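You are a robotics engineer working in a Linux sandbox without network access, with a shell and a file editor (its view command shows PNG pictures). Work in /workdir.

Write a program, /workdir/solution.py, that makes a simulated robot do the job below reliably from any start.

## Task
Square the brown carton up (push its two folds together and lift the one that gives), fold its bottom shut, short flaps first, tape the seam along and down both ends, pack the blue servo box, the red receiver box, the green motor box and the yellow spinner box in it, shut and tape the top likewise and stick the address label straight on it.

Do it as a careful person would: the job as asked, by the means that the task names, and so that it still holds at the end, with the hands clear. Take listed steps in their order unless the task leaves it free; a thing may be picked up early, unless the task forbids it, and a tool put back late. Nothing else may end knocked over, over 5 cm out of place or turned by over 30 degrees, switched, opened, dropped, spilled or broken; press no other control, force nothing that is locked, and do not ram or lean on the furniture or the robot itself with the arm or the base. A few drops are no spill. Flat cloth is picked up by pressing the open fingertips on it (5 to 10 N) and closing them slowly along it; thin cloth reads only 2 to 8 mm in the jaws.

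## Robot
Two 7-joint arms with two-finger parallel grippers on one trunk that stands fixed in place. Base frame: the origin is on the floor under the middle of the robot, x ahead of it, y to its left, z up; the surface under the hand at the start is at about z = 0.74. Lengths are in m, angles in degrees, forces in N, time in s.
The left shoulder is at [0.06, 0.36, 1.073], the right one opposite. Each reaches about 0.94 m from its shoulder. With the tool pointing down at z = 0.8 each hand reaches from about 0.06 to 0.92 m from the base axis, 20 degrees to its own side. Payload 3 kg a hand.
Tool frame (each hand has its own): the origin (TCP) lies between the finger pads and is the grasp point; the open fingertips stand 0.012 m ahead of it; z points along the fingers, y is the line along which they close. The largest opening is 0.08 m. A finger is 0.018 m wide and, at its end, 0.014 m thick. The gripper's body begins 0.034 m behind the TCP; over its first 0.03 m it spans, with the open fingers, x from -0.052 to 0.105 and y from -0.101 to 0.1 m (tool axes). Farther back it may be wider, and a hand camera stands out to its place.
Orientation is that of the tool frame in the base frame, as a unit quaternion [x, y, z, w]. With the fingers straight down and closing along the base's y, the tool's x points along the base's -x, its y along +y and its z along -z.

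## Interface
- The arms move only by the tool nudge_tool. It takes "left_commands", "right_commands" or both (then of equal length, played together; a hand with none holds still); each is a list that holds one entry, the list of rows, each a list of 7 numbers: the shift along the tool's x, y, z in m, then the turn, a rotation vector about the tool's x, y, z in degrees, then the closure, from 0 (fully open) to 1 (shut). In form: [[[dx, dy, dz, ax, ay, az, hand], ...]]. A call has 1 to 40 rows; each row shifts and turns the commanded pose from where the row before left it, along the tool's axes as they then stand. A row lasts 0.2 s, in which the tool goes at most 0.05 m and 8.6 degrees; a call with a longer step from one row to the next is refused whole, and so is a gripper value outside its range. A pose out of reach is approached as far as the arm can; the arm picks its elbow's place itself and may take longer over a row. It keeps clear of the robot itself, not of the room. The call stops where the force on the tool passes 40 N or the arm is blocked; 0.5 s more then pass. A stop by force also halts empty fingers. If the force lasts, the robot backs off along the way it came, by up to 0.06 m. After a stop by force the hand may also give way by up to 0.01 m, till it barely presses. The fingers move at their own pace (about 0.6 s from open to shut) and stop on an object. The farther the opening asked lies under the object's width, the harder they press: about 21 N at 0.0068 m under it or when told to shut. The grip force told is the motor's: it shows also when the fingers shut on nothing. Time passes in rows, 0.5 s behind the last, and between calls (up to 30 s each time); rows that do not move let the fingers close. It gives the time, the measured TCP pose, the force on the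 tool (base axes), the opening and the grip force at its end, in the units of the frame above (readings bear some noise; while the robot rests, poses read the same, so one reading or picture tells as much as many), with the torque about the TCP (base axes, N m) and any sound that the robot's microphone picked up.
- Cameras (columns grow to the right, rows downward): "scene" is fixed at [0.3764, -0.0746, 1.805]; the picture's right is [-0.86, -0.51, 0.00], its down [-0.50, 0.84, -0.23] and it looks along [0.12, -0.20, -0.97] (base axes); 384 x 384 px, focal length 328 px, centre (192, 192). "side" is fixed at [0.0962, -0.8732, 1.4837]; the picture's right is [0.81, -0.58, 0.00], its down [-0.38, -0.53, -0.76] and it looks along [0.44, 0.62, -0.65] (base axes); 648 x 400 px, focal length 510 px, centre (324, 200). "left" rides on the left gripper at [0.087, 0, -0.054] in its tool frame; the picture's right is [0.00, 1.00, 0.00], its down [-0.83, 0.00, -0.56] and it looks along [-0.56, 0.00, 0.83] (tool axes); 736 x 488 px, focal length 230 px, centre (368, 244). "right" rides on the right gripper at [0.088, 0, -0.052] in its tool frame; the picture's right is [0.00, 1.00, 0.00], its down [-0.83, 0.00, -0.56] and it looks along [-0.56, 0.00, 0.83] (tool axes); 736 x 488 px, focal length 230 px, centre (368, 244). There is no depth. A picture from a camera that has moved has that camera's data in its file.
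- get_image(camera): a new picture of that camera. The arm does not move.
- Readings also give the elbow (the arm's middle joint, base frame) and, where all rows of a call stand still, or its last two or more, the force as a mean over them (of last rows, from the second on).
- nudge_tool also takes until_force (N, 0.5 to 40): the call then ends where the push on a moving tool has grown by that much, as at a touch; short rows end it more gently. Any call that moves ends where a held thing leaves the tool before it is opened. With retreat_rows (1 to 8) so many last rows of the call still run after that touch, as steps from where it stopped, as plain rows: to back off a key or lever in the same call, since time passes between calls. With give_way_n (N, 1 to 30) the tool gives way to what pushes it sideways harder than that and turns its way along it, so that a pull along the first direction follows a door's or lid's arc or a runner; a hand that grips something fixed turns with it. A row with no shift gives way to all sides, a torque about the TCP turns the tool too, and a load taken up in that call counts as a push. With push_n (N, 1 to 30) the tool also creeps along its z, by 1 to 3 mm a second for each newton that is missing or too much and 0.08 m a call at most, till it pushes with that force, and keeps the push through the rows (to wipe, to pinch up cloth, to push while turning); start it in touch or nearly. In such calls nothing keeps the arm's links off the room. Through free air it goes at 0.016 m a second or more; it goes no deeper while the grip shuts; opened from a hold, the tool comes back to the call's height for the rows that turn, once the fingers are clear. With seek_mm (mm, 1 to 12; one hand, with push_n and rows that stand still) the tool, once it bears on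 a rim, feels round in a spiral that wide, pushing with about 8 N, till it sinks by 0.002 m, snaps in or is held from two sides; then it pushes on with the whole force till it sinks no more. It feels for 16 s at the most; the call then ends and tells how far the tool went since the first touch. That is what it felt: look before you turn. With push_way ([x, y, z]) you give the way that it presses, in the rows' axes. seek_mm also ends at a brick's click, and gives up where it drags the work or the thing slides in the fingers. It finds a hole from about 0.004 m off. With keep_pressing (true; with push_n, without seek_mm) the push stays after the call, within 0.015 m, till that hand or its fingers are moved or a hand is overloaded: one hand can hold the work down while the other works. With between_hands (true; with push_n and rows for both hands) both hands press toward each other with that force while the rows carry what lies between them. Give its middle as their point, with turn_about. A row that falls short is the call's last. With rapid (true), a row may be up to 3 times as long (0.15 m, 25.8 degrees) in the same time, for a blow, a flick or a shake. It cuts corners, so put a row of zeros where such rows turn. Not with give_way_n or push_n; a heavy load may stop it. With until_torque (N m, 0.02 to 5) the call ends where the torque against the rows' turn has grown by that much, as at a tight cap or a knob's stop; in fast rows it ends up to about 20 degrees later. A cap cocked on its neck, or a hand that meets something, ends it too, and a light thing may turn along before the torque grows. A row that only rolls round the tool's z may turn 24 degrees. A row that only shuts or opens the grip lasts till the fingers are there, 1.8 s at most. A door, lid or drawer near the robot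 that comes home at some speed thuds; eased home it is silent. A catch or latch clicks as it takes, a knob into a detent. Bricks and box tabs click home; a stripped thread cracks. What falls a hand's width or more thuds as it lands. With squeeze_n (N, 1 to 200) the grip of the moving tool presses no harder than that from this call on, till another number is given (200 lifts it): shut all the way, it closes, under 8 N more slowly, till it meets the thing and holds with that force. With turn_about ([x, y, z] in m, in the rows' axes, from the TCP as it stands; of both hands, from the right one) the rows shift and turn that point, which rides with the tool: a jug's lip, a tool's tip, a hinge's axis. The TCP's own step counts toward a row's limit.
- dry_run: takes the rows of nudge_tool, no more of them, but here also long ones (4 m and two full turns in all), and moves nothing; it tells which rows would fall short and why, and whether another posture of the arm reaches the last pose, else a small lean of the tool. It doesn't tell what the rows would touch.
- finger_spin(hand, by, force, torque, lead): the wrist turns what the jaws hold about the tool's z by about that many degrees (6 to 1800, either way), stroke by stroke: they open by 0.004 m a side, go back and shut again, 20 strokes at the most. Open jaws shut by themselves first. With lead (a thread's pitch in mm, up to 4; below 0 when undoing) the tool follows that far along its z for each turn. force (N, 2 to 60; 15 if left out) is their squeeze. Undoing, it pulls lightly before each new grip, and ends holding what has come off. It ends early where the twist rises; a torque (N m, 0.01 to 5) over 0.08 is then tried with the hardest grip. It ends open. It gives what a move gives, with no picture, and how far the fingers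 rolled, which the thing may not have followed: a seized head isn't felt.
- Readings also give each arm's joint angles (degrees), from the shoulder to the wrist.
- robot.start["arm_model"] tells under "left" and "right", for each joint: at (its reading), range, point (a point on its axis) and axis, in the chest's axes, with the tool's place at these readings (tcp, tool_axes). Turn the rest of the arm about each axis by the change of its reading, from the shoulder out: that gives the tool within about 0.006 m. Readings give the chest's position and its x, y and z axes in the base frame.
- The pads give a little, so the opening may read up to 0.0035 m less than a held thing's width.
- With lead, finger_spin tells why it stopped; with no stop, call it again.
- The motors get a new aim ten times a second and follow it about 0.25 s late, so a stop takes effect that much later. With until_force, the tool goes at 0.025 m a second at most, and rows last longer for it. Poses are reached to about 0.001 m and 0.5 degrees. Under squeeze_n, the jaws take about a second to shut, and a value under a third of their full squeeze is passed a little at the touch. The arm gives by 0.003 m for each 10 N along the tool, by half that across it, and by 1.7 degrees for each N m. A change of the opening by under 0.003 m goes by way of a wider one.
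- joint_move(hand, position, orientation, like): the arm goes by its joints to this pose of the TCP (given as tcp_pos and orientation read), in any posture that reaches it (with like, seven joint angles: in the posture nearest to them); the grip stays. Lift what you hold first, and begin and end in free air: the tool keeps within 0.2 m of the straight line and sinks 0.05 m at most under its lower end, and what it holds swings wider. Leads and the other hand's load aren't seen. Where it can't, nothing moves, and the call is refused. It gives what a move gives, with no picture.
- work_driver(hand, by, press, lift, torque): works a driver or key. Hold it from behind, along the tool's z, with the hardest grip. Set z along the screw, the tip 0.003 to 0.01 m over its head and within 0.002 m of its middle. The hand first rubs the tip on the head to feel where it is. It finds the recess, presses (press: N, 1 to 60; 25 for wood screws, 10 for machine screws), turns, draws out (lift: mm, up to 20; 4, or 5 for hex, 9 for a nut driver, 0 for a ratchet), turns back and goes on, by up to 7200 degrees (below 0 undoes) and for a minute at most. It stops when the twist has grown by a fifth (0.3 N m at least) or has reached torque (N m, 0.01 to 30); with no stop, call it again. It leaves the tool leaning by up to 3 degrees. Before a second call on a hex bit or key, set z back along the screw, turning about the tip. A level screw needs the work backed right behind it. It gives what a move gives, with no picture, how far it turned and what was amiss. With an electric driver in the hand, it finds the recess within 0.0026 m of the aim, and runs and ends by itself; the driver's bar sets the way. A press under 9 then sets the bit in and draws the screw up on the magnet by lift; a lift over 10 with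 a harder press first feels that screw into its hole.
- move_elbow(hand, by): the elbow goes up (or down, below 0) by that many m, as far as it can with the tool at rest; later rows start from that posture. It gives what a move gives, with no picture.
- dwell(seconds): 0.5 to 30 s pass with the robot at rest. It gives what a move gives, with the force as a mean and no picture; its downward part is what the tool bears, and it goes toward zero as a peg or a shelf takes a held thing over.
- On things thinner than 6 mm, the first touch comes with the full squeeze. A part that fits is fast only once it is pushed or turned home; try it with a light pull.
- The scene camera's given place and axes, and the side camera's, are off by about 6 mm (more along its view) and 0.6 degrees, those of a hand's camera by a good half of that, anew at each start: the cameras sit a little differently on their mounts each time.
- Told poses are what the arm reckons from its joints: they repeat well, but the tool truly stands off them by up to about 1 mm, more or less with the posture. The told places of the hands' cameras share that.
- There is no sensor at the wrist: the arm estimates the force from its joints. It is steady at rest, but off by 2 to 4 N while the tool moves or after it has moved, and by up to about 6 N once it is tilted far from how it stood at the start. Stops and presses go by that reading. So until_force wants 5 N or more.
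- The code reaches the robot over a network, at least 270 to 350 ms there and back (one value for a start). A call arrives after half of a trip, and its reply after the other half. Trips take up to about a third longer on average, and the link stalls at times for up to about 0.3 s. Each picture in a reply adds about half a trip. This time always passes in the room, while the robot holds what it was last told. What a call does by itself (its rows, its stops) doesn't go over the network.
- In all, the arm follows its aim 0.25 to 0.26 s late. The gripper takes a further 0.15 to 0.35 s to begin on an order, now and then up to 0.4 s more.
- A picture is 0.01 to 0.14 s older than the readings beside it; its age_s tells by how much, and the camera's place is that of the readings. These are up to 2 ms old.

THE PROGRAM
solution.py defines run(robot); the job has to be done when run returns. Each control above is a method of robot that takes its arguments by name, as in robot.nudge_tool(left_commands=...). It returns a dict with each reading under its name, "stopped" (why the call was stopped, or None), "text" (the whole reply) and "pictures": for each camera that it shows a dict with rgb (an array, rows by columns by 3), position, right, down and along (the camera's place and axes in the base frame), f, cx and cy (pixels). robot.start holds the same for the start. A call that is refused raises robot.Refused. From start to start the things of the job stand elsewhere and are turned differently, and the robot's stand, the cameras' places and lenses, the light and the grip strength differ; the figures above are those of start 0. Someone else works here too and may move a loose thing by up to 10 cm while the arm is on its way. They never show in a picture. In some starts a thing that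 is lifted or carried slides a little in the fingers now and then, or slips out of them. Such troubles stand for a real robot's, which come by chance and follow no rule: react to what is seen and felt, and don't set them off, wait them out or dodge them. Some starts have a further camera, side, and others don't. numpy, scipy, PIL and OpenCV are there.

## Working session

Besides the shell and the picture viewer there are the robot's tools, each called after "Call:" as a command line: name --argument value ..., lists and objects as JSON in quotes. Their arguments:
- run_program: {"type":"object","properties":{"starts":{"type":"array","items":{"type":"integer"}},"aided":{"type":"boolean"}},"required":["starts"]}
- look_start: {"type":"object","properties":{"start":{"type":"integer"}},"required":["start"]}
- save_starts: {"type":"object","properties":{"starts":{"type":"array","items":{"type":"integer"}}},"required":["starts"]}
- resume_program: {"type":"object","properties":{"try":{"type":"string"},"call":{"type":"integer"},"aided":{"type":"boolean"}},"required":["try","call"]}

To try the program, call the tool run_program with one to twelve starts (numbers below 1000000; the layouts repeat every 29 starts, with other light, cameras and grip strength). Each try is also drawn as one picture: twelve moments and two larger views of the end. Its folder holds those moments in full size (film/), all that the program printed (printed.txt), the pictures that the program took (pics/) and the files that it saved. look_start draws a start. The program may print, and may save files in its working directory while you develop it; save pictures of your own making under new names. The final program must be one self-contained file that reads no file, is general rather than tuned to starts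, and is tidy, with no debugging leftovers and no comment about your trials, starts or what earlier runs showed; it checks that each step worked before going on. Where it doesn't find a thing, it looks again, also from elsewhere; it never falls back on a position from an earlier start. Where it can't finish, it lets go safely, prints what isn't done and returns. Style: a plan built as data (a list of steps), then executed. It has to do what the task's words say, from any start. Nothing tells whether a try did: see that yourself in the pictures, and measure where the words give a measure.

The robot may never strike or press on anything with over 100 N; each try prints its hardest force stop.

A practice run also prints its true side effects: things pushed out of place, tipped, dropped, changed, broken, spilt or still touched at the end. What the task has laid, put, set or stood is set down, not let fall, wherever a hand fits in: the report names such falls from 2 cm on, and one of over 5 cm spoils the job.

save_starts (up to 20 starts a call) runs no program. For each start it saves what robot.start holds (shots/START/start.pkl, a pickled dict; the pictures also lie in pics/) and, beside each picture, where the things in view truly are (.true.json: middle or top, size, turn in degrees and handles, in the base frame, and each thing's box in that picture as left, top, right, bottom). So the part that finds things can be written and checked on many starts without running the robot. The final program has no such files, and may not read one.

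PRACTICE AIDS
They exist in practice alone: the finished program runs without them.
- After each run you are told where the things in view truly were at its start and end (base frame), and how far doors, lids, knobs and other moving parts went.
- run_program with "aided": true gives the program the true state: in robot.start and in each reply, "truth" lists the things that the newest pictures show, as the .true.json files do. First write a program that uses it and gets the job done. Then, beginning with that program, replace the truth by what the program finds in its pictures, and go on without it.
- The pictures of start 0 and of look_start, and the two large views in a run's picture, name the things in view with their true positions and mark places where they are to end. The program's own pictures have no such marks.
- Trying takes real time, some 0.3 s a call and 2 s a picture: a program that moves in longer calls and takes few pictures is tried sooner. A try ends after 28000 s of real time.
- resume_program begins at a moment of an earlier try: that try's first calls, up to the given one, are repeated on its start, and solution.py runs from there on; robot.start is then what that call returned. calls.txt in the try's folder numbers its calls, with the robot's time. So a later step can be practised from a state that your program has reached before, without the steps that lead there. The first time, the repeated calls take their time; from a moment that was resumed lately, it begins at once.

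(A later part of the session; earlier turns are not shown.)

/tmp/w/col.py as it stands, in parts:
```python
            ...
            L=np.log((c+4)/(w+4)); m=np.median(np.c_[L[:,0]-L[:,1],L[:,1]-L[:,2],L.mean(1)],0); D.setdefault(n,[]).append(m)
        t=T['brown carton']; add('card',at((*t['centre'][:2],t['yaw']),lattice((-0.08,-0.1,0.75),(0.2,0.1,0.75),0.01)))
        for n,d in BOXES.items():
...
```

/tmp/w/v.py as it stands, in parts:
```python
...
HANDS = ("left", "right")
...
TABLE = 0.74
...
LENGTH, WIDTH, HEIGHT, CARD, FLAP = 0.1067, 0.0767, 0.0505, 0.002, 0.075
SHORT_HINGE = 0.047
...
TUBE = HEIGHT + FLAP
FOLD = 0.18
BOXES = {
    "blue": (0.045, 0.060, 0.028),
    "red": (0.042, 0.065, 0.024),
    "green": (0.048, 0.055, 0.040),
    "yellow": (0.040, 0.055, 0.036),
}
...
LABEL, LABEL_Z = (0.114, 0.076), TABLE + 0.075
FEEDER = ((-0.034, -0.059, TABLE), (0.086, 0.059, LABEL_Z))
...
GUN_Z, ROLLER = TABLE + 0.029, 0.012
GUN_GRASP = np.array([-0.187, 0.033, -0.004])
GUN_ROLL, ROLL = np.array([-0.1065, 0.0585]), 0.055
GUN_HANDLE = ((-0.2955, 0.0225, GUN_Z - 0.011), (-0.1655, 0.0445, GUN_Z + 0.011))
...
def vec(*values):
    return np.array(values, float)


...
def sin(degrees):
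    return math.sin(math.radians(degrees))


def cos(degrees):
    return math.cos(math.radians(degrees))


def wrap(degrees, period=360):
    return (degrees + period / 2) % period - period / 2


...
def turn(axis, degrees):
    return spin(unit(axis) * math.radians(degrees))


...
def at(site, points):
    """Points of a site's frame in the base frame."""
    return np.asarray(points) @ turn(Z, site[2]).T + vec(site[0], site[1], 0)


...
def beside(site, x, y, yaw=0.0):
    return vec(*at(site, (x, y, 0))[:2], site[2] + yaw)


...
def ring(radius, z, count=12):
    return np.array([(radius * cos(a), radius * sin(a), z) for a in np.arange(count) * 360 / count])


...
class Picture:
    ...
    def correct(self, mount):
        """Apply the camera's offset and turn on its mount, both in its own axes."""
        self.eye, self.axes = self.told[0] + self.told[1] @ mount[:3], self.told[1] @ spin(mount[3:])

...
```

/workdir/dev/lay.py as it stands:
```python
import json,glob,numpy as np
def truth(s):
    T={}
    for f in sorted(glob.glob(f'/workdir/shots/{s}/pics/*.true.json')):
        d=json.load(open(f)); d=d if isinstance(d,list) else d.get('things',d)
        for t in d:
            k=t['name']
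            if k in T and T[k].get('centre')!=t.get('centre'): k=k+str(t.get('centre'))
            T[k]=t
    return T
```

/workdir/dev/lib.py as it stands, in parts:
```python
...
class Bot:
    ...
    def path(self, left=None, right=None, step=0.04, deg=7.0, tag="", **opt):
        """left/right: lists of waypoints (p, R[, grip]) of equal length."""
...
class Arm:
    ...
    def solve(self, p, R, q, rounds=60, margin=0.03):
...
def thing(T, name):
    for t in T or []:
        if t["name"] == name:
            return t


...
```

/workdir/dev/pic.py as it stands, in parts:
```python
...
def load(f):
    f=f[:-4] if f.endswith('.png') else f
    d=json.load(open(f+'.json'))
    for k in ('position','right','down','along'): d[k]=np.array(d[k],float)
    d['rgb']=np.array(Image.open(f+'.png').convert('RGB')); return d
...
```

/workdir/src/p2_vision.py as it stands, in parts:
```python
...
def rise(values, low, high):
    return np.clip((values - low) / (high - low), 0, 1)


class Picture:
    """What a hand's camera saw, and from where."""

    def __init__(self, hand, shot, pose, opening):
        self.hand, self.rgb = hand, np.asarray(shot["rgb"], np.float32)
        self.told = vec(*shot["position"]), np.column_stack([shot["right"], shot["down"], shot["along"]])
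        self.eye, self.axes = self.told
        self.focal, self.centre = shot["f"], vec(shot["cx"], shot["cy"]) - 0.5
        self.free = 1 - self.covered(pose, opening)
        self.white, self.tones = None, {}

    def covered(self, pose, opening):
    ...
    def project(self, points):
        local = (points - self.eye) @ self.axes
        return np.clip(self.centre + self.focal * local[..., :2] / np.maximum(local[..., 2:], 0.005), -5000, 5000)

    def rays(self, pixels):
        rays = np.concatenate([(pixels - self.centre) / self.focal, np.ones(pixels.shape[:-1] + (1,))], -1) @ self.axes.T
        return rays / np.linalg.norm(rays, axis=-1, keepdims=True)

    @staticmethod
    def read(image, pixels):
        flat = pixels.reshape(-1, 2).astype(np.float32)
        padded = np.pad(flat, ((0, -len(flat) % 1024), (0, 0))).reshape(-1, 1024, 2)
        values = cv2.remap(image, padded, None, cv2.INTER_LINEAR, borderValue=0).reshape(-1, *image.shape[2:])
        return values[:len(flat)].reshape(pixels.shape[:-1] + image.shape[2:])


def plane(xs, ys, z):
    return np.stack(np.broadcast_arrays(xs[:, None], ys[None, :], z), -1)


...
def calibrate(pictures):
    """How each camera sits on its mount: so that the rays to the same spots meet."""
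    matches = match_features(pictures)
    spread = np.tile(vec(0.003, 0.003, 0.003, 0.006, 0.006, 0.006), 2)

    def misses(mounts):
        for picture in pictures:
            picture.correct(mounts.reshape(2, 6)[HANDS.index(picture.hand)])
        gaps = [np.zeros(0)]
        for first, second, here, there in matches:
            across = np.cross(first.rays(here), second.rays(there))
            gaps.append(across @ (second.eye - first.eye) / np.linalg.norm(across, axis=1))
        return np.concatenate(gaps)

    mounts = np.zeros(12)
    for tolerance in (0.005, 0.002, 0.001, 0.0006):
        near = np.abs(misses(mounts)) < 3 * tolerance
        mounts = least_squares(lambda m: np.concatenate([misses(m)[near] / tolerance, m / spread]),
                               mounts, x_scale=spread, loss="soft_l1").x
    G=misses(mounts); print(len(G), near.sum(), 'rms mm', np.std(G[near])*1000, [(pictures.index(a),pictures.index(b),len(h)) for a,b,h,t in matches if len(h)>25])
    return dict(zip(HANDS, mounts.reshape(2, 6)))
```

View /tmp/a.png

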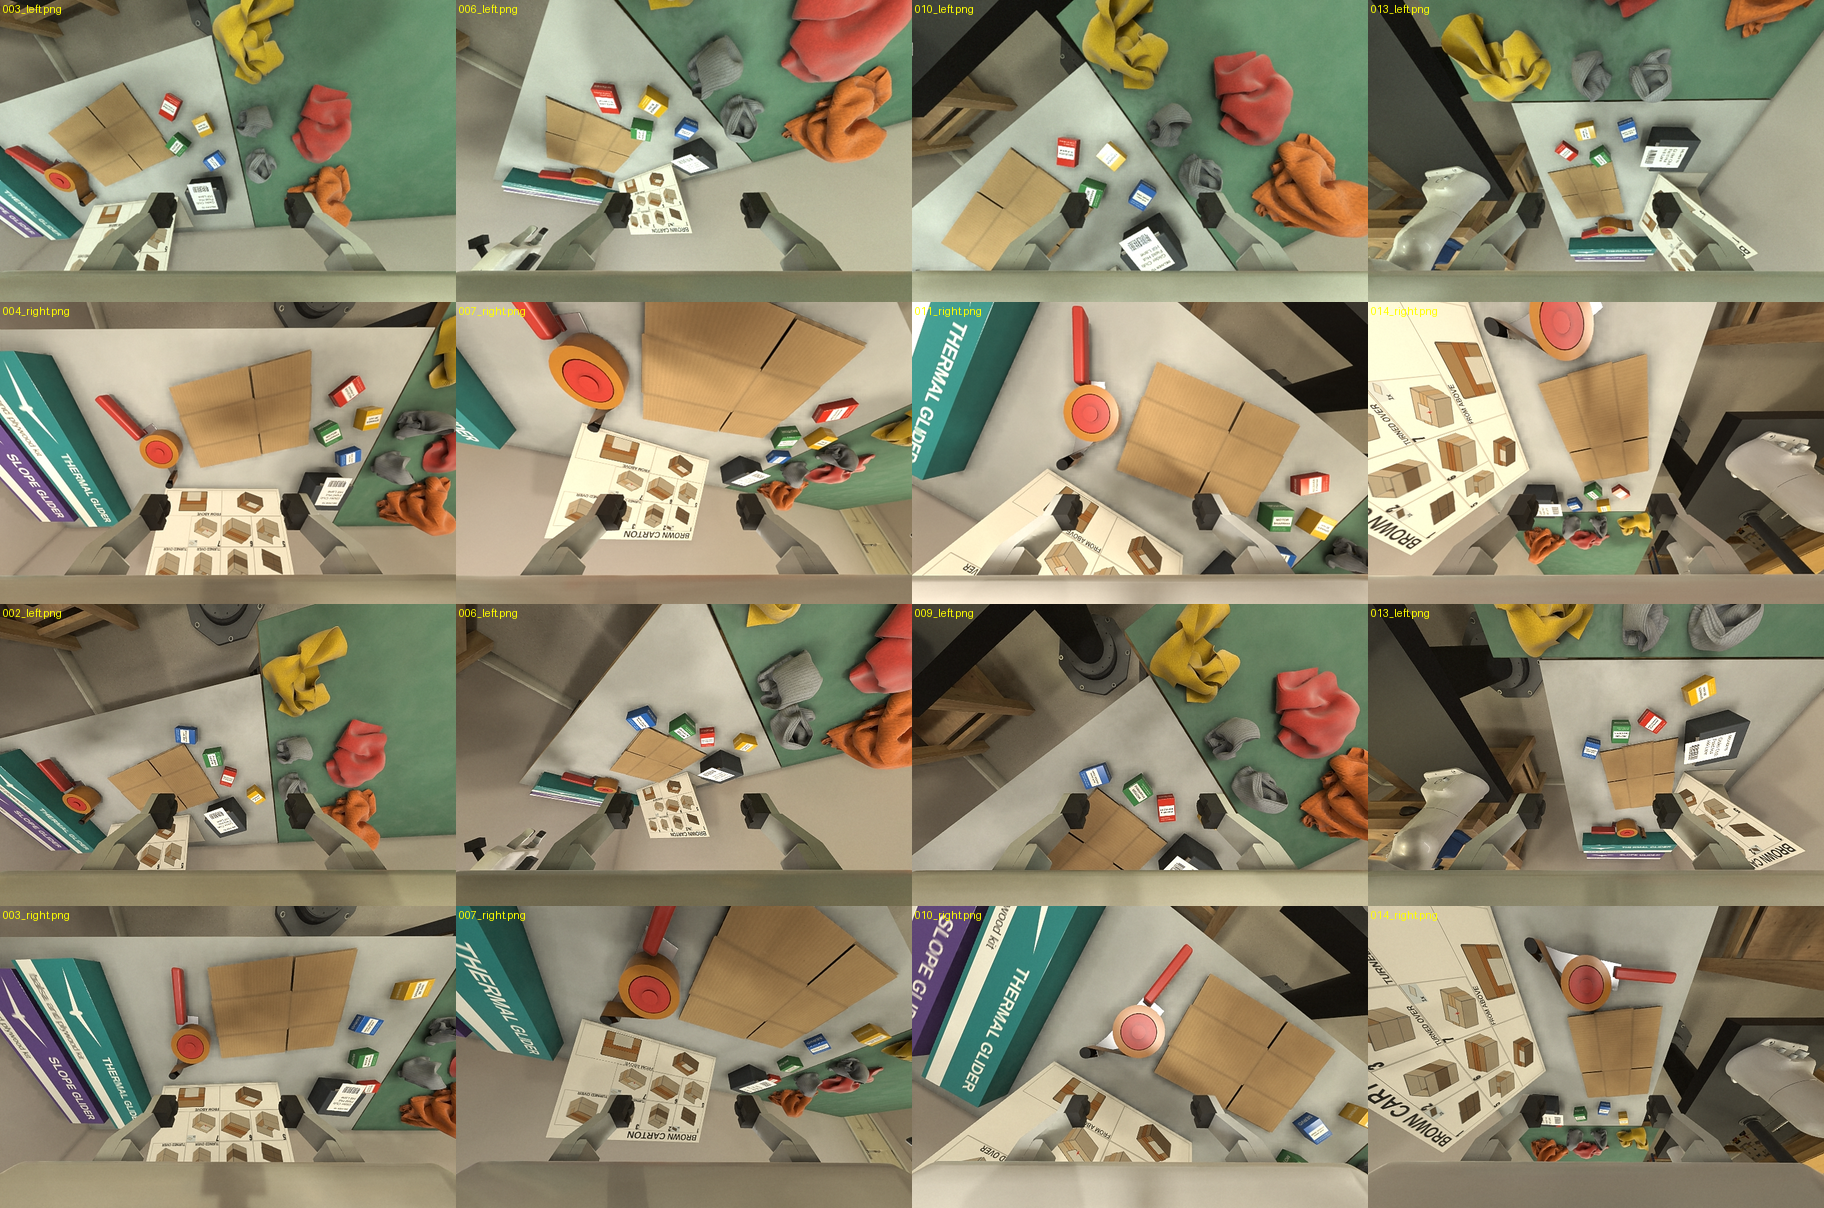

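```bash
cd /tmp/w; sed -i "s/t=T\['brown carton'\]; add('card',at((\*t\['centre'\]\[:2\],t\['yaw'\]),lattice((-0.08,-0.1,0.75),(0.2,0.1,0.75),0.01)))/t=T.get('brown carton'); t and add('card',at((*t['centre'][:2],t['yaw']),lattice((-0.08,-0.1,0.75),(0.2,0.1,0.75),0.01)))/" col.py; python3 col.py
```

```text
card         56 med [ 0.2   0.32 -0.23] lo [ 0.19  0.3  -0.43] hi [ 0.22  0.33 -0.14]
blue         54 med [-0.42 -0.49 -0.5 ] lo [-0.5  -0.55 -0.98] hi [-0.26 -0.36 -0.23]
red          52 med [ 0.93  0.15 -0.67] lo [ 0.54 -0.   -0.97] hi [ 1.07  0.2  -0.23]
green        56 med [-0.47  0.42 -0.69] lo [-0.54  0.22 -1.13] hi [-0.3   0.49 -0.28]
yellow       55 med [ 0.24  1.01 -0.54] lo [ 0.15  0.44 -0.95] hi [0.3  1.27 0.03]
label        33 med [ 0.   -0.01  0.34] lo [-0.04 -0.07  0.11] hi [0.02 0.01 0.41]
feeder       31 med [-0.02 -0.04 -0.76] lo [-0.04 -0.07 -0.86] hi [-0.    0.   -0.09]
green table  51 med [ 0.53  0.15 -0.52] lo [-0.27  0.06 -1.06] hi [ 0.76  0.7  -0.29]
floor        17 med [ 0.05  0.08 -0.5 ] lo [ 0.05  0.07 -0.61] hi [ 0.06  0.1  -0.45]
leaflet      9 med [0.04 0.06 0.16] lo [ 0.03  0.04 -0.47] hi [0.15 0.23 0.25]
roll         4 med [ 0.41  0.83 -0.52] lo [ 0.35  0.44 -0.7 ] hi [ 0.43  0.89 -0.48]
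core         4 med [ 1.07  0.13 -0.67] lo [ 0.85  0.12 -0.72] hi [ 1.11  0.38 -0.61]
handle       4 med [ 0.98  0.11 -0.78] lo [ 0.96  0.06 -1.04] hi [ 1.01  0.14 -0.57]
[120.   113.56 101.12] [254.31 254.33 246.51] -0.11122779 0.122622535 -0.005974521 0.16312099
```

```bash
cd /workdir/src && python3 - <<'EOF'
s=open('p2_vision.py').read()
s=s.replace("""    G=misses(mounts); print(len(G), near.sum(), 'rms mm', np.std(G[near])*1000, [(pictures.index(a),pictures.index(b),len(h)) for a,b,h,t in matches if len(h)>25])\n""","")
s=s.replace('''        self.white, self.tones = None, {}
''','''        self.colour, self.tones = None, {}
''')
s=s.replace('''    @staticmethod
    def read(''','''    def table_colours(self):
        """Log colours of the pixels that look at the middle of the table, as (red-green, green-blue, light)."""
        pixels = self.project(plane(np.arange(0.45, 0.8, 0.006), np.arange(-0.8, 0.0, 0.006), TABLE))
        return log_colours(self.read(self.rgb, pixels)[self.read(self.free, pixels) > 0])

    def balance(self, cast):
        """Take all colours relative to the table's."""
        seen = self.table_colours()
        grey = seen[np.abs(seen[:, :2] - cast).max(axis=1) < 0.05, 2]
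        light = np.percentile(grey, 65) if len(grey) > 30 else math.log(180)
        self.colour = log_colours(cv2.GaussianBlur(self.rgb, (0, 0), 0.6)) - np.float32([*cast, light])

    def tone(self, kind):
        if kind not in self.tones:
            self.tones[kind] = np.ascontiguousarray(TONES[kind](*np.moveaxis(self.colour, -1, 0)), np.float32)
        return self.tones[kind]

    @staticmethod
    def read(''')
s=s.replace('''class Picture:''','''def log_colours(rgb):
    red, green, blue = np.moveaxis(np.log(rgb + 4), -1, 0)
    return np.stack([red - green, green - blue, (red + green + blue) / 3], -1)


def unprinted(image):
    return cv2.morphologyEx(np.ascontiguousarray(image), cv2.MORPH_CLOSE, np.ones((7, 7)))


# How much a colour (red-green, green-blue, light; relative to the table) looks like each thing.
TONES = {
    "card": lambda a, b, light: rise(0.53 * a + 0.85 * b, 0.07, 0.35) * rise(np.abs(0.85 * a - 0.53 * b), 0.26, 0.14),
    "tape": lambda a, b, light: rise(0.53 * a + 0.85 * b, 0.42, 0.62) * rise(np.abs(0.85 * a - 0.53 * b), 0.3, 0.18),
    "blue": lambda a, b, light: rise(np.minimum(-b, 0.1 - a), 0.05, 0.35),
    "red": lambda a, b, light: rise(a - np.abs(b - 0.12), 0.1, 0.6),
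    "green": lambda a, b, light: rise(np.minimum(-a, b + 0.1), 0.05, 0.32),
    "yellow": lambda a, b, light: rise(np.minimum(b - 1.4 * a, b + 2 * a - 0.3), 0.08, 0.4),
    "gun": lambda a, b, light: rise(a + 0.2 * b, 0.27, 0.5),
    "dark": lambda a, b, light: rise(light, -0.25, -0.8) * rise(np.hypot(a, b), 0.3, 0.18),
    "paper": lambda a, b, light: unprinted(rise(light, -0.6, 0.3) * rise(np.hypot(a, b), 0.32, 0.1)),
    "light": lambda a, b, light: light,
    "mat": lambda a, b, light: -a,
}


class Picture:''')
s+='''

def table_cast(pictures):
    """The grey table's colour in these pictures of one camera."""
    seen = np.vstack([picture.table_colours() for picture in pictures])
    seen = seen[(np.abs(seen[:, :2]).max(axis=1) < 0.25) & (seen[:, 2] > np.percentile(seen[:, 2], 40)), :2]
    cast = np.median(seen, axis=0)
    return np.median(seen[np.abs(seen - cast).max(axis=1) < 0.06], axis=0)


def sample(pictures, kind, points, doubt=0.0):
    """The mean tone that the pictures show at the points."""
    total, count = 0.25 * doubt, doubt + 1e-6
    for picture in pictures:
        pixels = picture.project(points)
        seen = picture.read(picture.free, pixels)
        total, count = total + seen * picture.read(picture.tone(kind), pixels), count + seen
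    return total / count


def table_edges(pictures):
    """The x of the table's front edge and the y where the green mat with the cloths begins."""
    xs, ys = np.arange(0.2, 0.6, 0.002), np.arange(-0.2, 0.3, 0.002)
    light = sample(pictures, "light", plane(xs, np.arange(-0.7, -0.1, 0.01), TABLE))
    front = xs[4 + np.argmax(np.median(light[8:] - light[:-8], axis=1))]
    green = sample(pictures, "mat", plane(np.arange(front + 0.03, front + 0.4, 0.01), ys, TABLE))
    return front, ys[4 + np.argmax(np.median(green[:, 8:] - green[:, :-8], axis=0))]


def leaflet_foot(pictures):
    """The x at which the leaning leaflet stands: there the pictures agree on its drawings."""
    sheet = plane(np.arange(0.01, 0.13, 0.003), np.arange(-0.7, -0.25, 0.003), 0.0) @ turn(Y, -60).T + Z * TABLE

    def agreement(x):
        total, own = 0, 0
        for picture in pictures:
            pixels = picture.project(sheet + X * x)
            light = picture.read(picture.tone("light"), pixels)
            detail = np.clip(light - cv2.blur(light, (7, 7)), -0.2, 0.2)
            detail *= cv2.erode(picture.read(picture.free, pixels), np.ones((7, 7)))
            total, own = total + detail, own + detail ** 2
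        return np.mean(total ** 2 - own)

    return max(np.arange(0.7, 1.05, 0.004), key=agreement)


# Shapes: each is a list of convex pieces, given by their corners in the frame of the thing's site.

def block(low, high):
    return np.array(list(itertools.product(*zip(low, high))), float)


def box_shape(size):
    return [block((-size[0] / 2, -size[1] / 2, TABLE), (size[0] / 2, size[1] / 2, TABLE + size[2]))]


def flat_shape():
    return [block((-TUBE, -FOLD - 0.001, TABLE), (TUBE, FOLD + 0.001, TABLE + 0.009))]


def tube_shape(angle):
    """The carton lying on a long wall, its short walls raised to the angle."""
    top = (0.15 * sin(angle) + 0.005) * Z - 0.15 * cos(angle) * Y
    base = block((-TUBE, -LENGTH - 0.001, TABLE), (TUBE, LENGTH + 0.001, TABLE))[::2]
    return [np.vstack([base, base + top])]


def upright_shape(middle, near, far, right, left, skew=0.0):
    """The standing carton with its four upper flaps at these angles."""
    pieces = [block((-LENGTH - CARD, -WIDTH - CARD, TABLE), (LENGTH + CARD, WIDTH + CARD, middle + HEIGHT))]
    for inward, angle in ((X, near), (-X, far), (Y, right), (-Y, left)):
        half, rise_by, span = (LENGTH, SHORT_HINGE, WIDTH) if inward[0] else (WIDTH, HEIGHT, LENGTH)
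        axes = np.array([Z * cos(angle) + inward * sin(angle), np.cross(Z, inward), Z * sin(angle) - inward * cos(angle)])
        flap = block((0, 0.003 - span, -0.0015), (FLAP, span - 0.003, 0.0015))
        pieces.append(flap @ axes + Z * (middle + rise_by) - inward * half)
    return [piece + np.outer(piece[:, 1] * sin(skew), X) for piece in pieces]


def gun_shape():
    roll = np.vstack([ring(ROLL, GUN_Z + z, 20) for z in (-0.024, 0.024)]) + vec(*GUN_ROLL, 0)
    rod = ring(0.012, 0.0, 8)[:, [2, 0, 1]] + vec(0, GUN_GRASP[1], GUN_Z)
    return [roll, np.vstack([rod + X * GUN_HANDLE[0][0], rod + X * GUN_HANDLE[1][0]])]


def feeder_shape():
    return [block(*FEEDER)]


def label_shape(z=LABEL_Z):
    return [block((-LABEL[0] / 2, -LABEL[1] / 2, z), (LABEL[0] / 2, LABEL[1] / 2, z))[::2]]


def standing(shape):
    """A model that takes a site, followed by the shape's own parameters."""
    return lambda values: [at(values[:3], piece) for piece in shape(*values[3:])]


def silhouette(picture, pieces):
    mask = np.zeros(picture.free.shape, np.uint8)
    for piece in pieces:
        cv2.fillConvexPoly(mask, cv2.convexHull(np.round(picture.project(piece) * 16).astype(np.int32)), 1, shift=4)
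    return mask


def overlap(pictures, kind, pieces):
    """Grows with each pixel of the right tone that the pieces cover, and falls with each other one."""
    masks = [silhouette(picture, pieces) & picture.free for picture in pictures]
    return sum((cv2.mean(picture.tone(kind), mask)[0] - 0.5) * cv2.countNonZero(mask) for picture, mask in zip(pictures, masks))


def outline(picture, pieces, reach):
    """Points of the pieces' outline: their weights over the corners, their normals, and how far out the tone ends."""
    corners, spots, first = picture.project(np.vstack(pieces)), [], 0
    for piece in pieces:
        hull = first + cv2.convexHull(corners[first:first + len(piece)].astype(np.float32), returnPoints=False)[:, 0]
        for a, b in zip(hull, np.roll(hull, -1)):
            count = min(int(np.linalg.norm(corners[b] - corners[a]) / 4 + 0.3), 60)
            spots += [(a, b, (k + 0.5) / count) for k in range(count)]
        first += len(piece)
    a, b, share = np.array(spots or [(0, 1, 0.5)]).T
    weights = np.eye(len(corners))[a.astype(int)] * (1 - share[:, None]) + np.eye(len(corners))[b.astype(int)] * share[:, None]
    points, along = weights @ corners, corners[b.astype(int)] - corners[a.astype(int)]
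    normals = along[:, ::-1] * (1, -1) / (np.linalg.norm(along, axis=1, keepdims=True) + 1e-9)
    keep = picture.read(silhouette(picture, pieces), points + 3 * normals) == 0
    for offset in (-reach - 2, reach + 2):
        keep &= picture.read(picture.free, points + offset * normals) > 0
    return weights[keep], normals[keep], points[keep]


def tone_edges(picture, kind, points, normals, reach):
    """How far along each normal the tone falls off, and whether it does so clearly."""
    offsets = np.arange(-reach - 1.5, reach + 1.6, 0.5)
    tone = picture.read(picture.tone(kind), points[:, None] + offsets[:, None] * normals[:, None])
    fall, offsets = tone[:, :-6] - tone[:, 6:], offsets[3:-3]
    peak = np.argmax(fall * (1 - 0.4 * np.abs(offsets) / reach), axis=1)
    near = np.maximum(fall, 0) ** 2 * (np.abs(offsets - offsets[peak, None]) <= 2)
    return near @ offsets / (near.sum(axis=1) + 1e-9), fall[np.arange(len(fall)), peak] > 0.22


def fit(pictures, kind, model, guess, spread, reaches=(12, 8, 5, 4, 3, 3)):
    """Move a model till its outline lies on the tone's edges. Gives its parameters and the share that agrees."""
    values, spread, support = vec(*guess), vec(*spread), 0.0
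    for reach in reaches:
        pieces = model(values)
        shapes = np.array([np.vstack(pieces)] + [np.vstack(model(values + 0.01 * step)) for step in np.diag(spread)])
        slopes, gaps, clear = [np.zeros((0, len(values)))], [np.zeros(0)], [np.zeros(0, bool)]
        for picture in pictures:
            weights, normals, points = outline(picture, pieces, reach)
            if len(points):
                outward = np.sum(weights @ picture.project(shapes) * normals, axis=-1)
                slopes.append((outward[1:] - outward[0]).T / 0.01)
                for found, more in zip((gaps, clear), tone_edges(picture, kind, points, normals, reach)):
                    found.append(more)
        slopes, gaps, clear = np.vstack(slopes), np.concatenate(gaps), np.concatenate(clear)
        step = np.zeros(len(values))
        for _ in range(6):
            trust = slopes.T * clear / (1 + ((gaps - slopes @ step) / (0.3 * reach)) ** 2) ** 2
            step = np.linalg.solve(trust @ slopes + 9 * np.eye(len(values)), trust @ gaps - 9 * (values - guess) / spread)
        values = values + step * spread
        support = np.sum(clear & (np.abs(gaps - slopes @ step) < 1.6)) / max(len(gaps), 20)
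    return values, support


def search(pictures, kind, pieces, yaws, region, count=1):
    """The likeliest sites of a shape within a region (x from, x to, y from, y to)."""
    pitch, border = 0.005, 64
    xs, ys = (np.arange(low - border * pitch, high + border * pitch, pitch) for low, high in (region[:2], region[2:]))
    points = np.vstack([piece.mean(axis=0) + k * (piece - piece.mean(axis=0)) for piece in pieces for k in (0.92, 0.6)]
                       + [piece.mean(axis=0) + 0.92 * ((a + b) / 2 - piece.mean(axis=0))
                          for piece in pieces if len(piece) <= 8 for a, b in itertools.combinations(piece, 2)])
    levels = np.round(points[:, 2], 2)
    maps = {z: sample(pictures, kind, plane(xs, ys, z), doubt=0.5) for z in set(levels)}
    scores = np.zeros((len(yaws), len(xs) - 2 * border, len(ys) - 2 * border))
    for score, yaw in zip(scores, yaws):
        for (i, j), z in zip(np.round((points @ turn(Z, yaw).T)[:, :2] / pitch).astype(int) + border, levels):
            score += maps[z][i:i + score.shape[0], j:j + score.shape[1]]
    sites = []
    for _ in range(count):
        k, i, j = np.unravel_index(np.argmax(scores), scores.shape)
        sites.append(vec(xs[i + border], ys[j + border], yaws[k]))
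        scores[:, max(i - 8, 0):i + 9, max(j - 8, 0):j + 9] = 0
    return sites
'''
open('p2_vision.py','w').write(s)
EOF
cat p1_base.py p2_vision.py > /tmp/w/v.py; cd /tmp/w; cat > sv.py <<'EOF'
from v import *
import pickle,time,sys
sys.path.insert(0,'/workdir/dev')
from lay import truth
np.set_printoptions(precision=1,suppress=True)
GUN={0:(0.632,-0.641,7),4:(0.608,-0.72,32),25:(0.704,-0.701,-2),27:(0.566,-0.613,-5)}
FLAT={4:dict(centre=(0.534,-0.374),yaw=-77)}
def err(a,b,per=360): return np.r_[(a[:2]-b[:2])*1000,wrap(a[2]-b[2],per)]
def draw(p,models):
    im=p.rgb.astype(np.uint8).copy()
    for m in models:
        _,_,pts=outline(p,m,3)
        for u,v in pts: im[int(round(v)),int(round(u))]=(255,0,255)
    return im
ims=[]
for s in (0,4,25,27):
    S=pickle.load(open(f'/workdir/runs/048_start{s}/survey.pkl','rb')); T=truth(s)
    P=[Picture(o['hand'],o['shot'],o['pose'],0.08) for o in S]
    m=calibrate(P); t0=time.time()
    for h in HANDS:
        c=table_cast([p for p in P if p.hand==h])
        for p in P:
            if p.hand==h: p.balance(c)
    front,mat=table_edges(P); print(s,'front',round(front,3),'mat',round(mat,3),'leaflet',round(leaflet_foot(P),3),round(time.time()-t0,1))
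    reg=(front,front+0.5,-0.8,mat); M=[]
    sp=(0.02,0.02,10)
    g=search(P,'card',flat_shape(),np.arange(-90,90,6),reg)[0]
    t=T.get('brown carton') or FLAT[s]; tr=beside((*t['centre'][:2],t['yaw']+90),0,-0.075)
    v,q=fit(P,'card',standing(flat_shape),g,sp); print('  flat',err(g,tr),err(v,tr),round(q,2),[err(fit([p],'card',standing(flat_shape),v,sp)[0],tr) for p in P[1::2]],round(time.time()-t0,1)); M.append(standing(flat_shape)(v))
    g=search(P,'gun',gun_shape(),np.arange(-180,180,8),(front,front+0.6,-0.95,-0.3))[0]; tr=beside(GUN[s],0.1415,-0.0505)
    v,q=fit(P[1::2],'gun',standing(gun_shape),g,sp); print('  gun',err(g,tr),err(v,tr),round(q,2),round(time.time()-t0,1)); M.append(standing(gun_shape)(v))
    t=T['address label']; tr=vec(*t['centre'][:2],t['yaw']+90)
    g=search(P,'dark',feeder_shape(),np.arange(-45,45,6),(front+0.1,front+0.55,-0.5,mat))[0]
    v,q=fit(P,'dark',standing(feeder_shape),g,sp); w,r=fit(P[::2],'paper',standing(label_shape),v,(0.004,0.004,2),(4,3,3)); print('  feeder',err(g,tr),err(v,tr),round(q,2),'label',err(w,tr),round(r,2),round(time.time()-t0,1)); M+=[standing(feeder_shape)(v),standing(label_shape)(w)]
    for n,d in BOXES.items():
        t=[v for k,v in T.items() if k.startswith(n) and k.endswith('box')][0]; tr=vec(*t['centre'][:2],t['yaw'])
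        gs=search(P,n,box_shape(d),np.arange(0,180,15),(front,front+0.5,-0.55,mat-0.02),2); mod=standing(lambda:box_shape(d))
        R=[fit(P,n,mod,g+(0,0,a),(0.02,0.02,30),(6,4,3,3)) for g in gs for a in (0,90)]
        v,q=max(R,key=lambda r:r[1]); print('  ',n,err(gs[0],tr,180),err(v,tr,180),[round(r[1],2) for r in R],round(time.time()-t0,1)); M.append(mod(v))
    ims.append(np.hstack([draw(P[4],M),draw(P[5],M)]))
cv2.imwrite('/tmp/a.png',np.vstack(ims[1:])[...,::-1])
EOF
python3 sv.py 2>&1 | sed 's/np.float64//g; s/array//g'
```

```text
0 front 0.222 mat 0.068 leaflet 0.828 0.3
  flat [-4.9 -1.5 -2. ] [-0.1 -0.6  0.2] 0.57 [([-0.6,  0.8, -0.7]), ([-4.1, -8. ,  0.9]), ([ 0.3,  0.2, -1.5]), ([-0.3,  0.1,  0.2])] 0.5
  gun [-1.6 -6.1 -3. ] [2.3 0.1 0.4] 0.58 0.7
  feeder [-3.  1.  0.] [-5.1 -0.9  0.2] 0.64 label [-2.6  0.4  0.2] 0.96 0.9
   blue [ 0. -4. -4.] [-0.4 -1.1 -0.3] [(0.96), (0.43), (0.35), (0.26)] 1.0
   red [-2.  1.  3.] [-0.2 -0.1 -0.8] [(0.72), (0.36), (0.22), (0.08)] 1.2
   green [ -4.  -9. -85.] [-1.  -1.3  0.4] [(0.46), (0.74), (0.06), (0.07)] 1.3
   yellow [ 1. -3.  1.] [ 0.3 -0.2  1.3] [(0.59), (0.41), (0.22), (0.11)] 1.5
4 front 0.354 mat -0.03 leaflet 0.812 0.3
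  flat [-1.9 -2.9 -1. ] [-0.4 -0.8  0.3] 0.64 [([ 0.8, -3.6,  0.1]), ([ 0.4, -0.8,  0.8]), ([ 1.4, -0.3, -0.6]), ([ 1.6, -0.1, -0.4])] 0.4
  gun [-0.8  7.8  4. ] [-1.4  7.3  2.5] 0.39 0.6
  feeder [-13.   9.  23.] [-6.7  1.2 16.7] 0.45 label [-6.2  1.5 16.4] 0.31 0.8
   blue [-2. -1. -7.] [ 0.6  1.5 -0.2] [(0.96), (0.34), (0.29), (0.21)] 0.9
   red [-0.  2.  0.] [ 1.5 -0.2 -1. ] [(0.71), (0.36), (0.08), (0.08)] 1.0
   green [ 4. -6. 86.] [0.8 1.  0.9] [(0.59), (0.85), (0.11), (0.12)] 1.2
   yellow [2. 1. 3.] [-0.7 -0.4 -1.7] [(0.62), (0.36), (0.16), (0.16)] 1.4
25 front 0.452 mat 0.076 leaflet 0.908 0.3
  flat [ 1.1 -3.9 -1. ] [1.9 0.2 0.7] 0.76 [([ 3.1, -3.9,  0.8]), ([2.6, 1.6, 1.1]), ([ 3.2,  1.5, -0.5]), ([1.2, 4.9, 0.5])] 0.5
  gun [-1.7 -3.6 -2. ] [ 2.8 -2.5 -0.9] 0.49 0.7
  feeder [ -5.  39. -33.] [ -4.2  30.3 -30.5] 0.32 label [ -4.4  29.8 -30.5] 0.14 0.8
   blue [ -4. -11.   2.] [ 0.6 -0.1 -0.3] [(0.95), (0.42), (0.24), (0.19)] 1.0
   red [-2. -2. -1.] [-0.   0.1 -0.6] [(0.92), (0.35), (0.35), (0.27)] 1.1
   green [1. 0. 0.] [ 1.3  0.4 -1.1] [(0.92), (0.62), (0.24), (0.18)] 1.3
   yellow [-6.  0. 42.] [-3.3  0.6 32. ] [(0.39), (0.36), (0.09), (0.12)] 1.5
27 front 0.224 mat 0.07 leaflet 0.768 0.4
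  flat [-2.1  1.4 -1. ] [-0.7  1.7 -0.7] 0.6 [([-0.1, -3. , -0.6]), ([-0.7,  1.8, -0.6]), ([ 0.2,  3.8, -1.4]), ([-1.8,  5.7, -0.3])] 0.5
  gun [1.4 5.6 1. ] [ 0.8 -0.6 -0. ] 0.56 0.7
  feeder [-5.  5. -2.] [-8.5  4.4 -0.4] 0.55 label [-3.1  2.6  0.1] 1.0 0.9
   blue [-1. -3. -4.] [-0.2  0.5  0.3] [(0.99), (0.46), (0.31), (0.2)] 1.0
   red [-55.  15.  69.] [-53.2  14.2  74.2] [(0.13), (0.11), (0.02), (0.01)] 1.1
   green [-1. -1. 48.] [ -1.6  -4.1 -50.1] [(0.31), (0.35), (0.29), (0.23)] 1.3
   yellow [ 1. -3. 20.] [-1.3  0.9  0.8] [(0.51), (0.19), (0.21), (0.11)] 1.4
```

View /tmp/a.png

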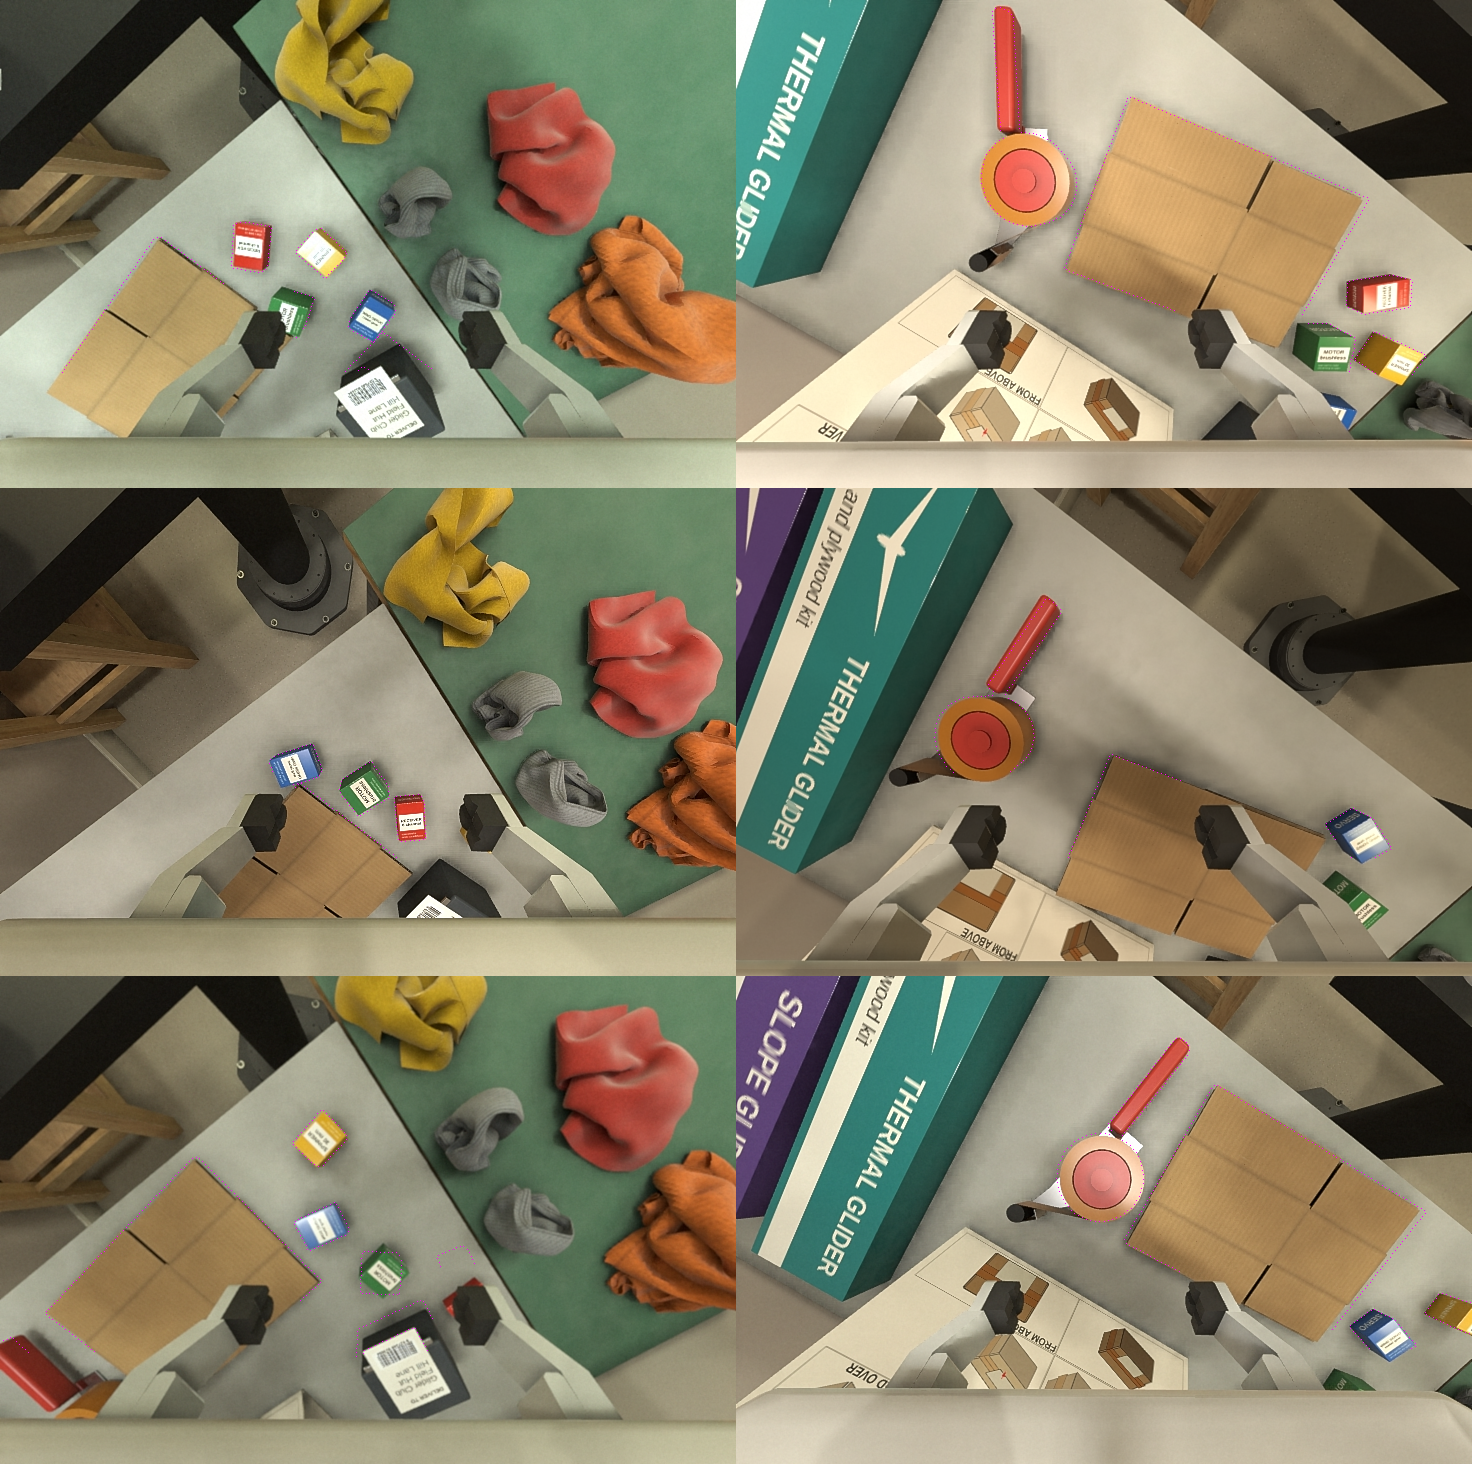

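```bash
cd /tmp/w; cat > ld.py <<'EOF'
from v import *
import pickle,time,sys,os
sys.path.insert(0,'/workdir/dev')
from lay import truth
np.set_printoptions(precision=1,suppress=True,linewidth=160)
GUN={0:(0.632,-0.641,7),4:(0.608,-0.72,32),25:(0.704,-0.701,-2),27:(0.566,-0.613,-5)}
FLAT={4:dict(centre=(0.534,-0.374),yaw=-77)}
def err(a,b,per=360): return np.r_[(a[:2]-b[:2])*1000,wrap(a[2]-b[2],per)]
def load(s):
    S=pickle.load(open(f'/workdir/runs/048_start{s}/survey.pkl','rb'))
    P=[Picture(o['hand'],o['shot'],o['pose'],0.08) for o in S]
    f=f'm{s}.pkl'
    if not os.path.exists(f): pickle.dump(calibrate(P),open(f,'wb'))
    m=pickle.load(open(f,'rb'))
    for h in HANDS:
        Q=[p for p in P if p.hand==h]
        for p in Q: p.correct(m[h])
        c=table_cast(Q)
        for p in Q: p.balance(c)
    return P,truth(s)
def draw(p,models,free=True):
    im=p.rgb.astype(np.uint8).copy()
    if free: im[(p.free-cv2.erode(p.free,np.ones((3,3))))>0]=(0,255,255)
    for m in models:
        _,_,pts=outline(p,m,3)
        for u,v in pts: im[int(round(v)),int(round(u))]=(255,0,255)
    return im
EOF
cat > dims.py <<'EOF'
from ld import *
for s in (0,4,25,27):
    P,T=load(s)
    t=T.get('brown carton') or FLAT[s]; tr=beside((*t['centre'][:2],t['yaw']+90),0,-0.075)
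    def flat(a,b,c,d,e,f): return [block((-0.05,-a,TABLE),(0.05,b,TABLE+e)),block((-c,-d,TABLE),(c,f,TABLE+e))]
    g=(*tr,0.18,0.18,0.125,0.177,0.009,0.177)
    v,q=fit(P,'card',standing(flat),g,(1e-4,1e-4,0.5)+(0.004,)*6); print(s,'flat',err(v,tr),v[3:]*1000,round(q,2))
    tr=beside(GUN[s],0.1415,-0.0505)
    def gun(x,y,r,z0,z1,h0,h1,y0,y1,w0,w1): return [np.vstack([ring(r,GUN_Z+z,20) for z in (z0,z1)])+vec(x,y,0),block((h0,y0,GUN_Z+w0),(h1,y1,GUN_Z+w1))]
    g=(*tr,-0.1065,0.0585,0.055,-0.024,0.024,-0.2955,-0.1655,0.0225,0.0445,-0.016,0.016)
    v,q=fit(P,'gun',standing(gun),g,(1e-4,1e-4,0.5)+(0.004,)*11); print(s,'gun',err(v,tr),v[3:]*1000,round(q,2))
    t=T['address label']; tr=vec(*t['centre'][:2],t['yaw']+90)
    def fd(a,b,c,d): return [block((a,-b,TABLE),(c,b,TABLE+d))]
    v,q=fit(P,'dark',standing(fd),(*tr,-0.03,0.055,0.08,0.075),(1e-4,1e-4,0.5)+(0.006,)*4); print(s,'feeder',err(v,tr),v[3:]*1000,round(q,2))
    def lb(a,b,c,d): return [block((a,-b,TABLE+d),(c,b,TABLE+d))[::2]]
    v,q=fit(P,'paper',standing(lb),(*tr,-0.057,0.038,0.057,0.075),(1e-4,1e-4,0.5)+(0.003,)*4,(4,3,3)); print(s,'label',err(v,tr),v[3:]*1000,round(q,2))
EOF
python3 dims.py; python3 - <<'EOF'
import sys; sys.path.insert(0,'/tmp/w')
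import os; os.chdir('/tmp/w')
from ld import *
P,T=load(0)
a=draw(P[4],[]); 
crop=lambda im,l,t,r,b,k: cv2.resize(im[t:b,l:r],None,fx=k,fy=k,interpolation=cv2.INTER_CUBIC)
P4,_=load(4)
cv2.imwrite('/tmp/a.png',np.hstack([a,crop(P4[4].rgb.astype(np.uint8),310,322,460,444,4),crop(P4[7].rgb.astype(np.uint8),180,0,420,122,4)[:,:640]])[...,::-1])
EOF
```

```text
0 flat [-0.   0.  -0.3] [180.9 178.5 126.5 180.6   9.9 174.8] 0.75
0 gun [0.  0.  0.1] [-104.7   60.3   53.2  -22.8   22.6 -294.  -165.9   23.4   43.   -15.4   14.1] 0.86
0 feeder [0. 0. 0.] [-27.   59.6  82.1  71.4] 0.76
0 label [ 0. -0.  0.] [-59.   39.2  57.3  74.1] 0.97
4 flat [ 0.  -0.   0.2] [181.8 175.9 126.4 177.7   8.7 174.9] 0.75
4 gun [ 0. -0.  0.] [-105.4   58.2   53.4  -23.7   22.8 -293.7 -165.7   23.8   41.8  -16.4   14.5] 0.82
4 feeder [0.  0.  0.1] [-25.8  59.4  82.8  71.3] 0.67
4 label [ 0.  0. -0.] [-57.5  39.1  57.6  73. ] 0.97
25 flat [0.  0.  0.4] [180.6 180.3 123.8 178.2   8.6 177. ] 0.89
25 gun [0.  0.  0.1] [-103.3   60.1   53.3  -23.6   23.4 -292.4 -164.6   24.1   42.5  -15.6   15.7] 0.87
25 feeder [0. 0. 0.] [-25.4  59.1  83.2  72.5] 0.9
25 label [-0.  0. -0.] [-57.8  38.5  57.6  74.1] 1.0
27 flat [ 0.   0.  -0.6] [179.  180.5 126.2 178.9   6.6 177.1] 0.81
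27 gun [0.  0.  0.1] [-105.4   61.    52.8  -23.7   22.5 -293.  -166.    23.3   43.7  -16.2   12.9] 0.84
27 feeder [0.  0.  0.1] [-26.4  59.5  81.8  71.1] 0.83
27 label [ 0.  0. -0.] [-58.5  39.3  57.9  73. ] 0.98
```

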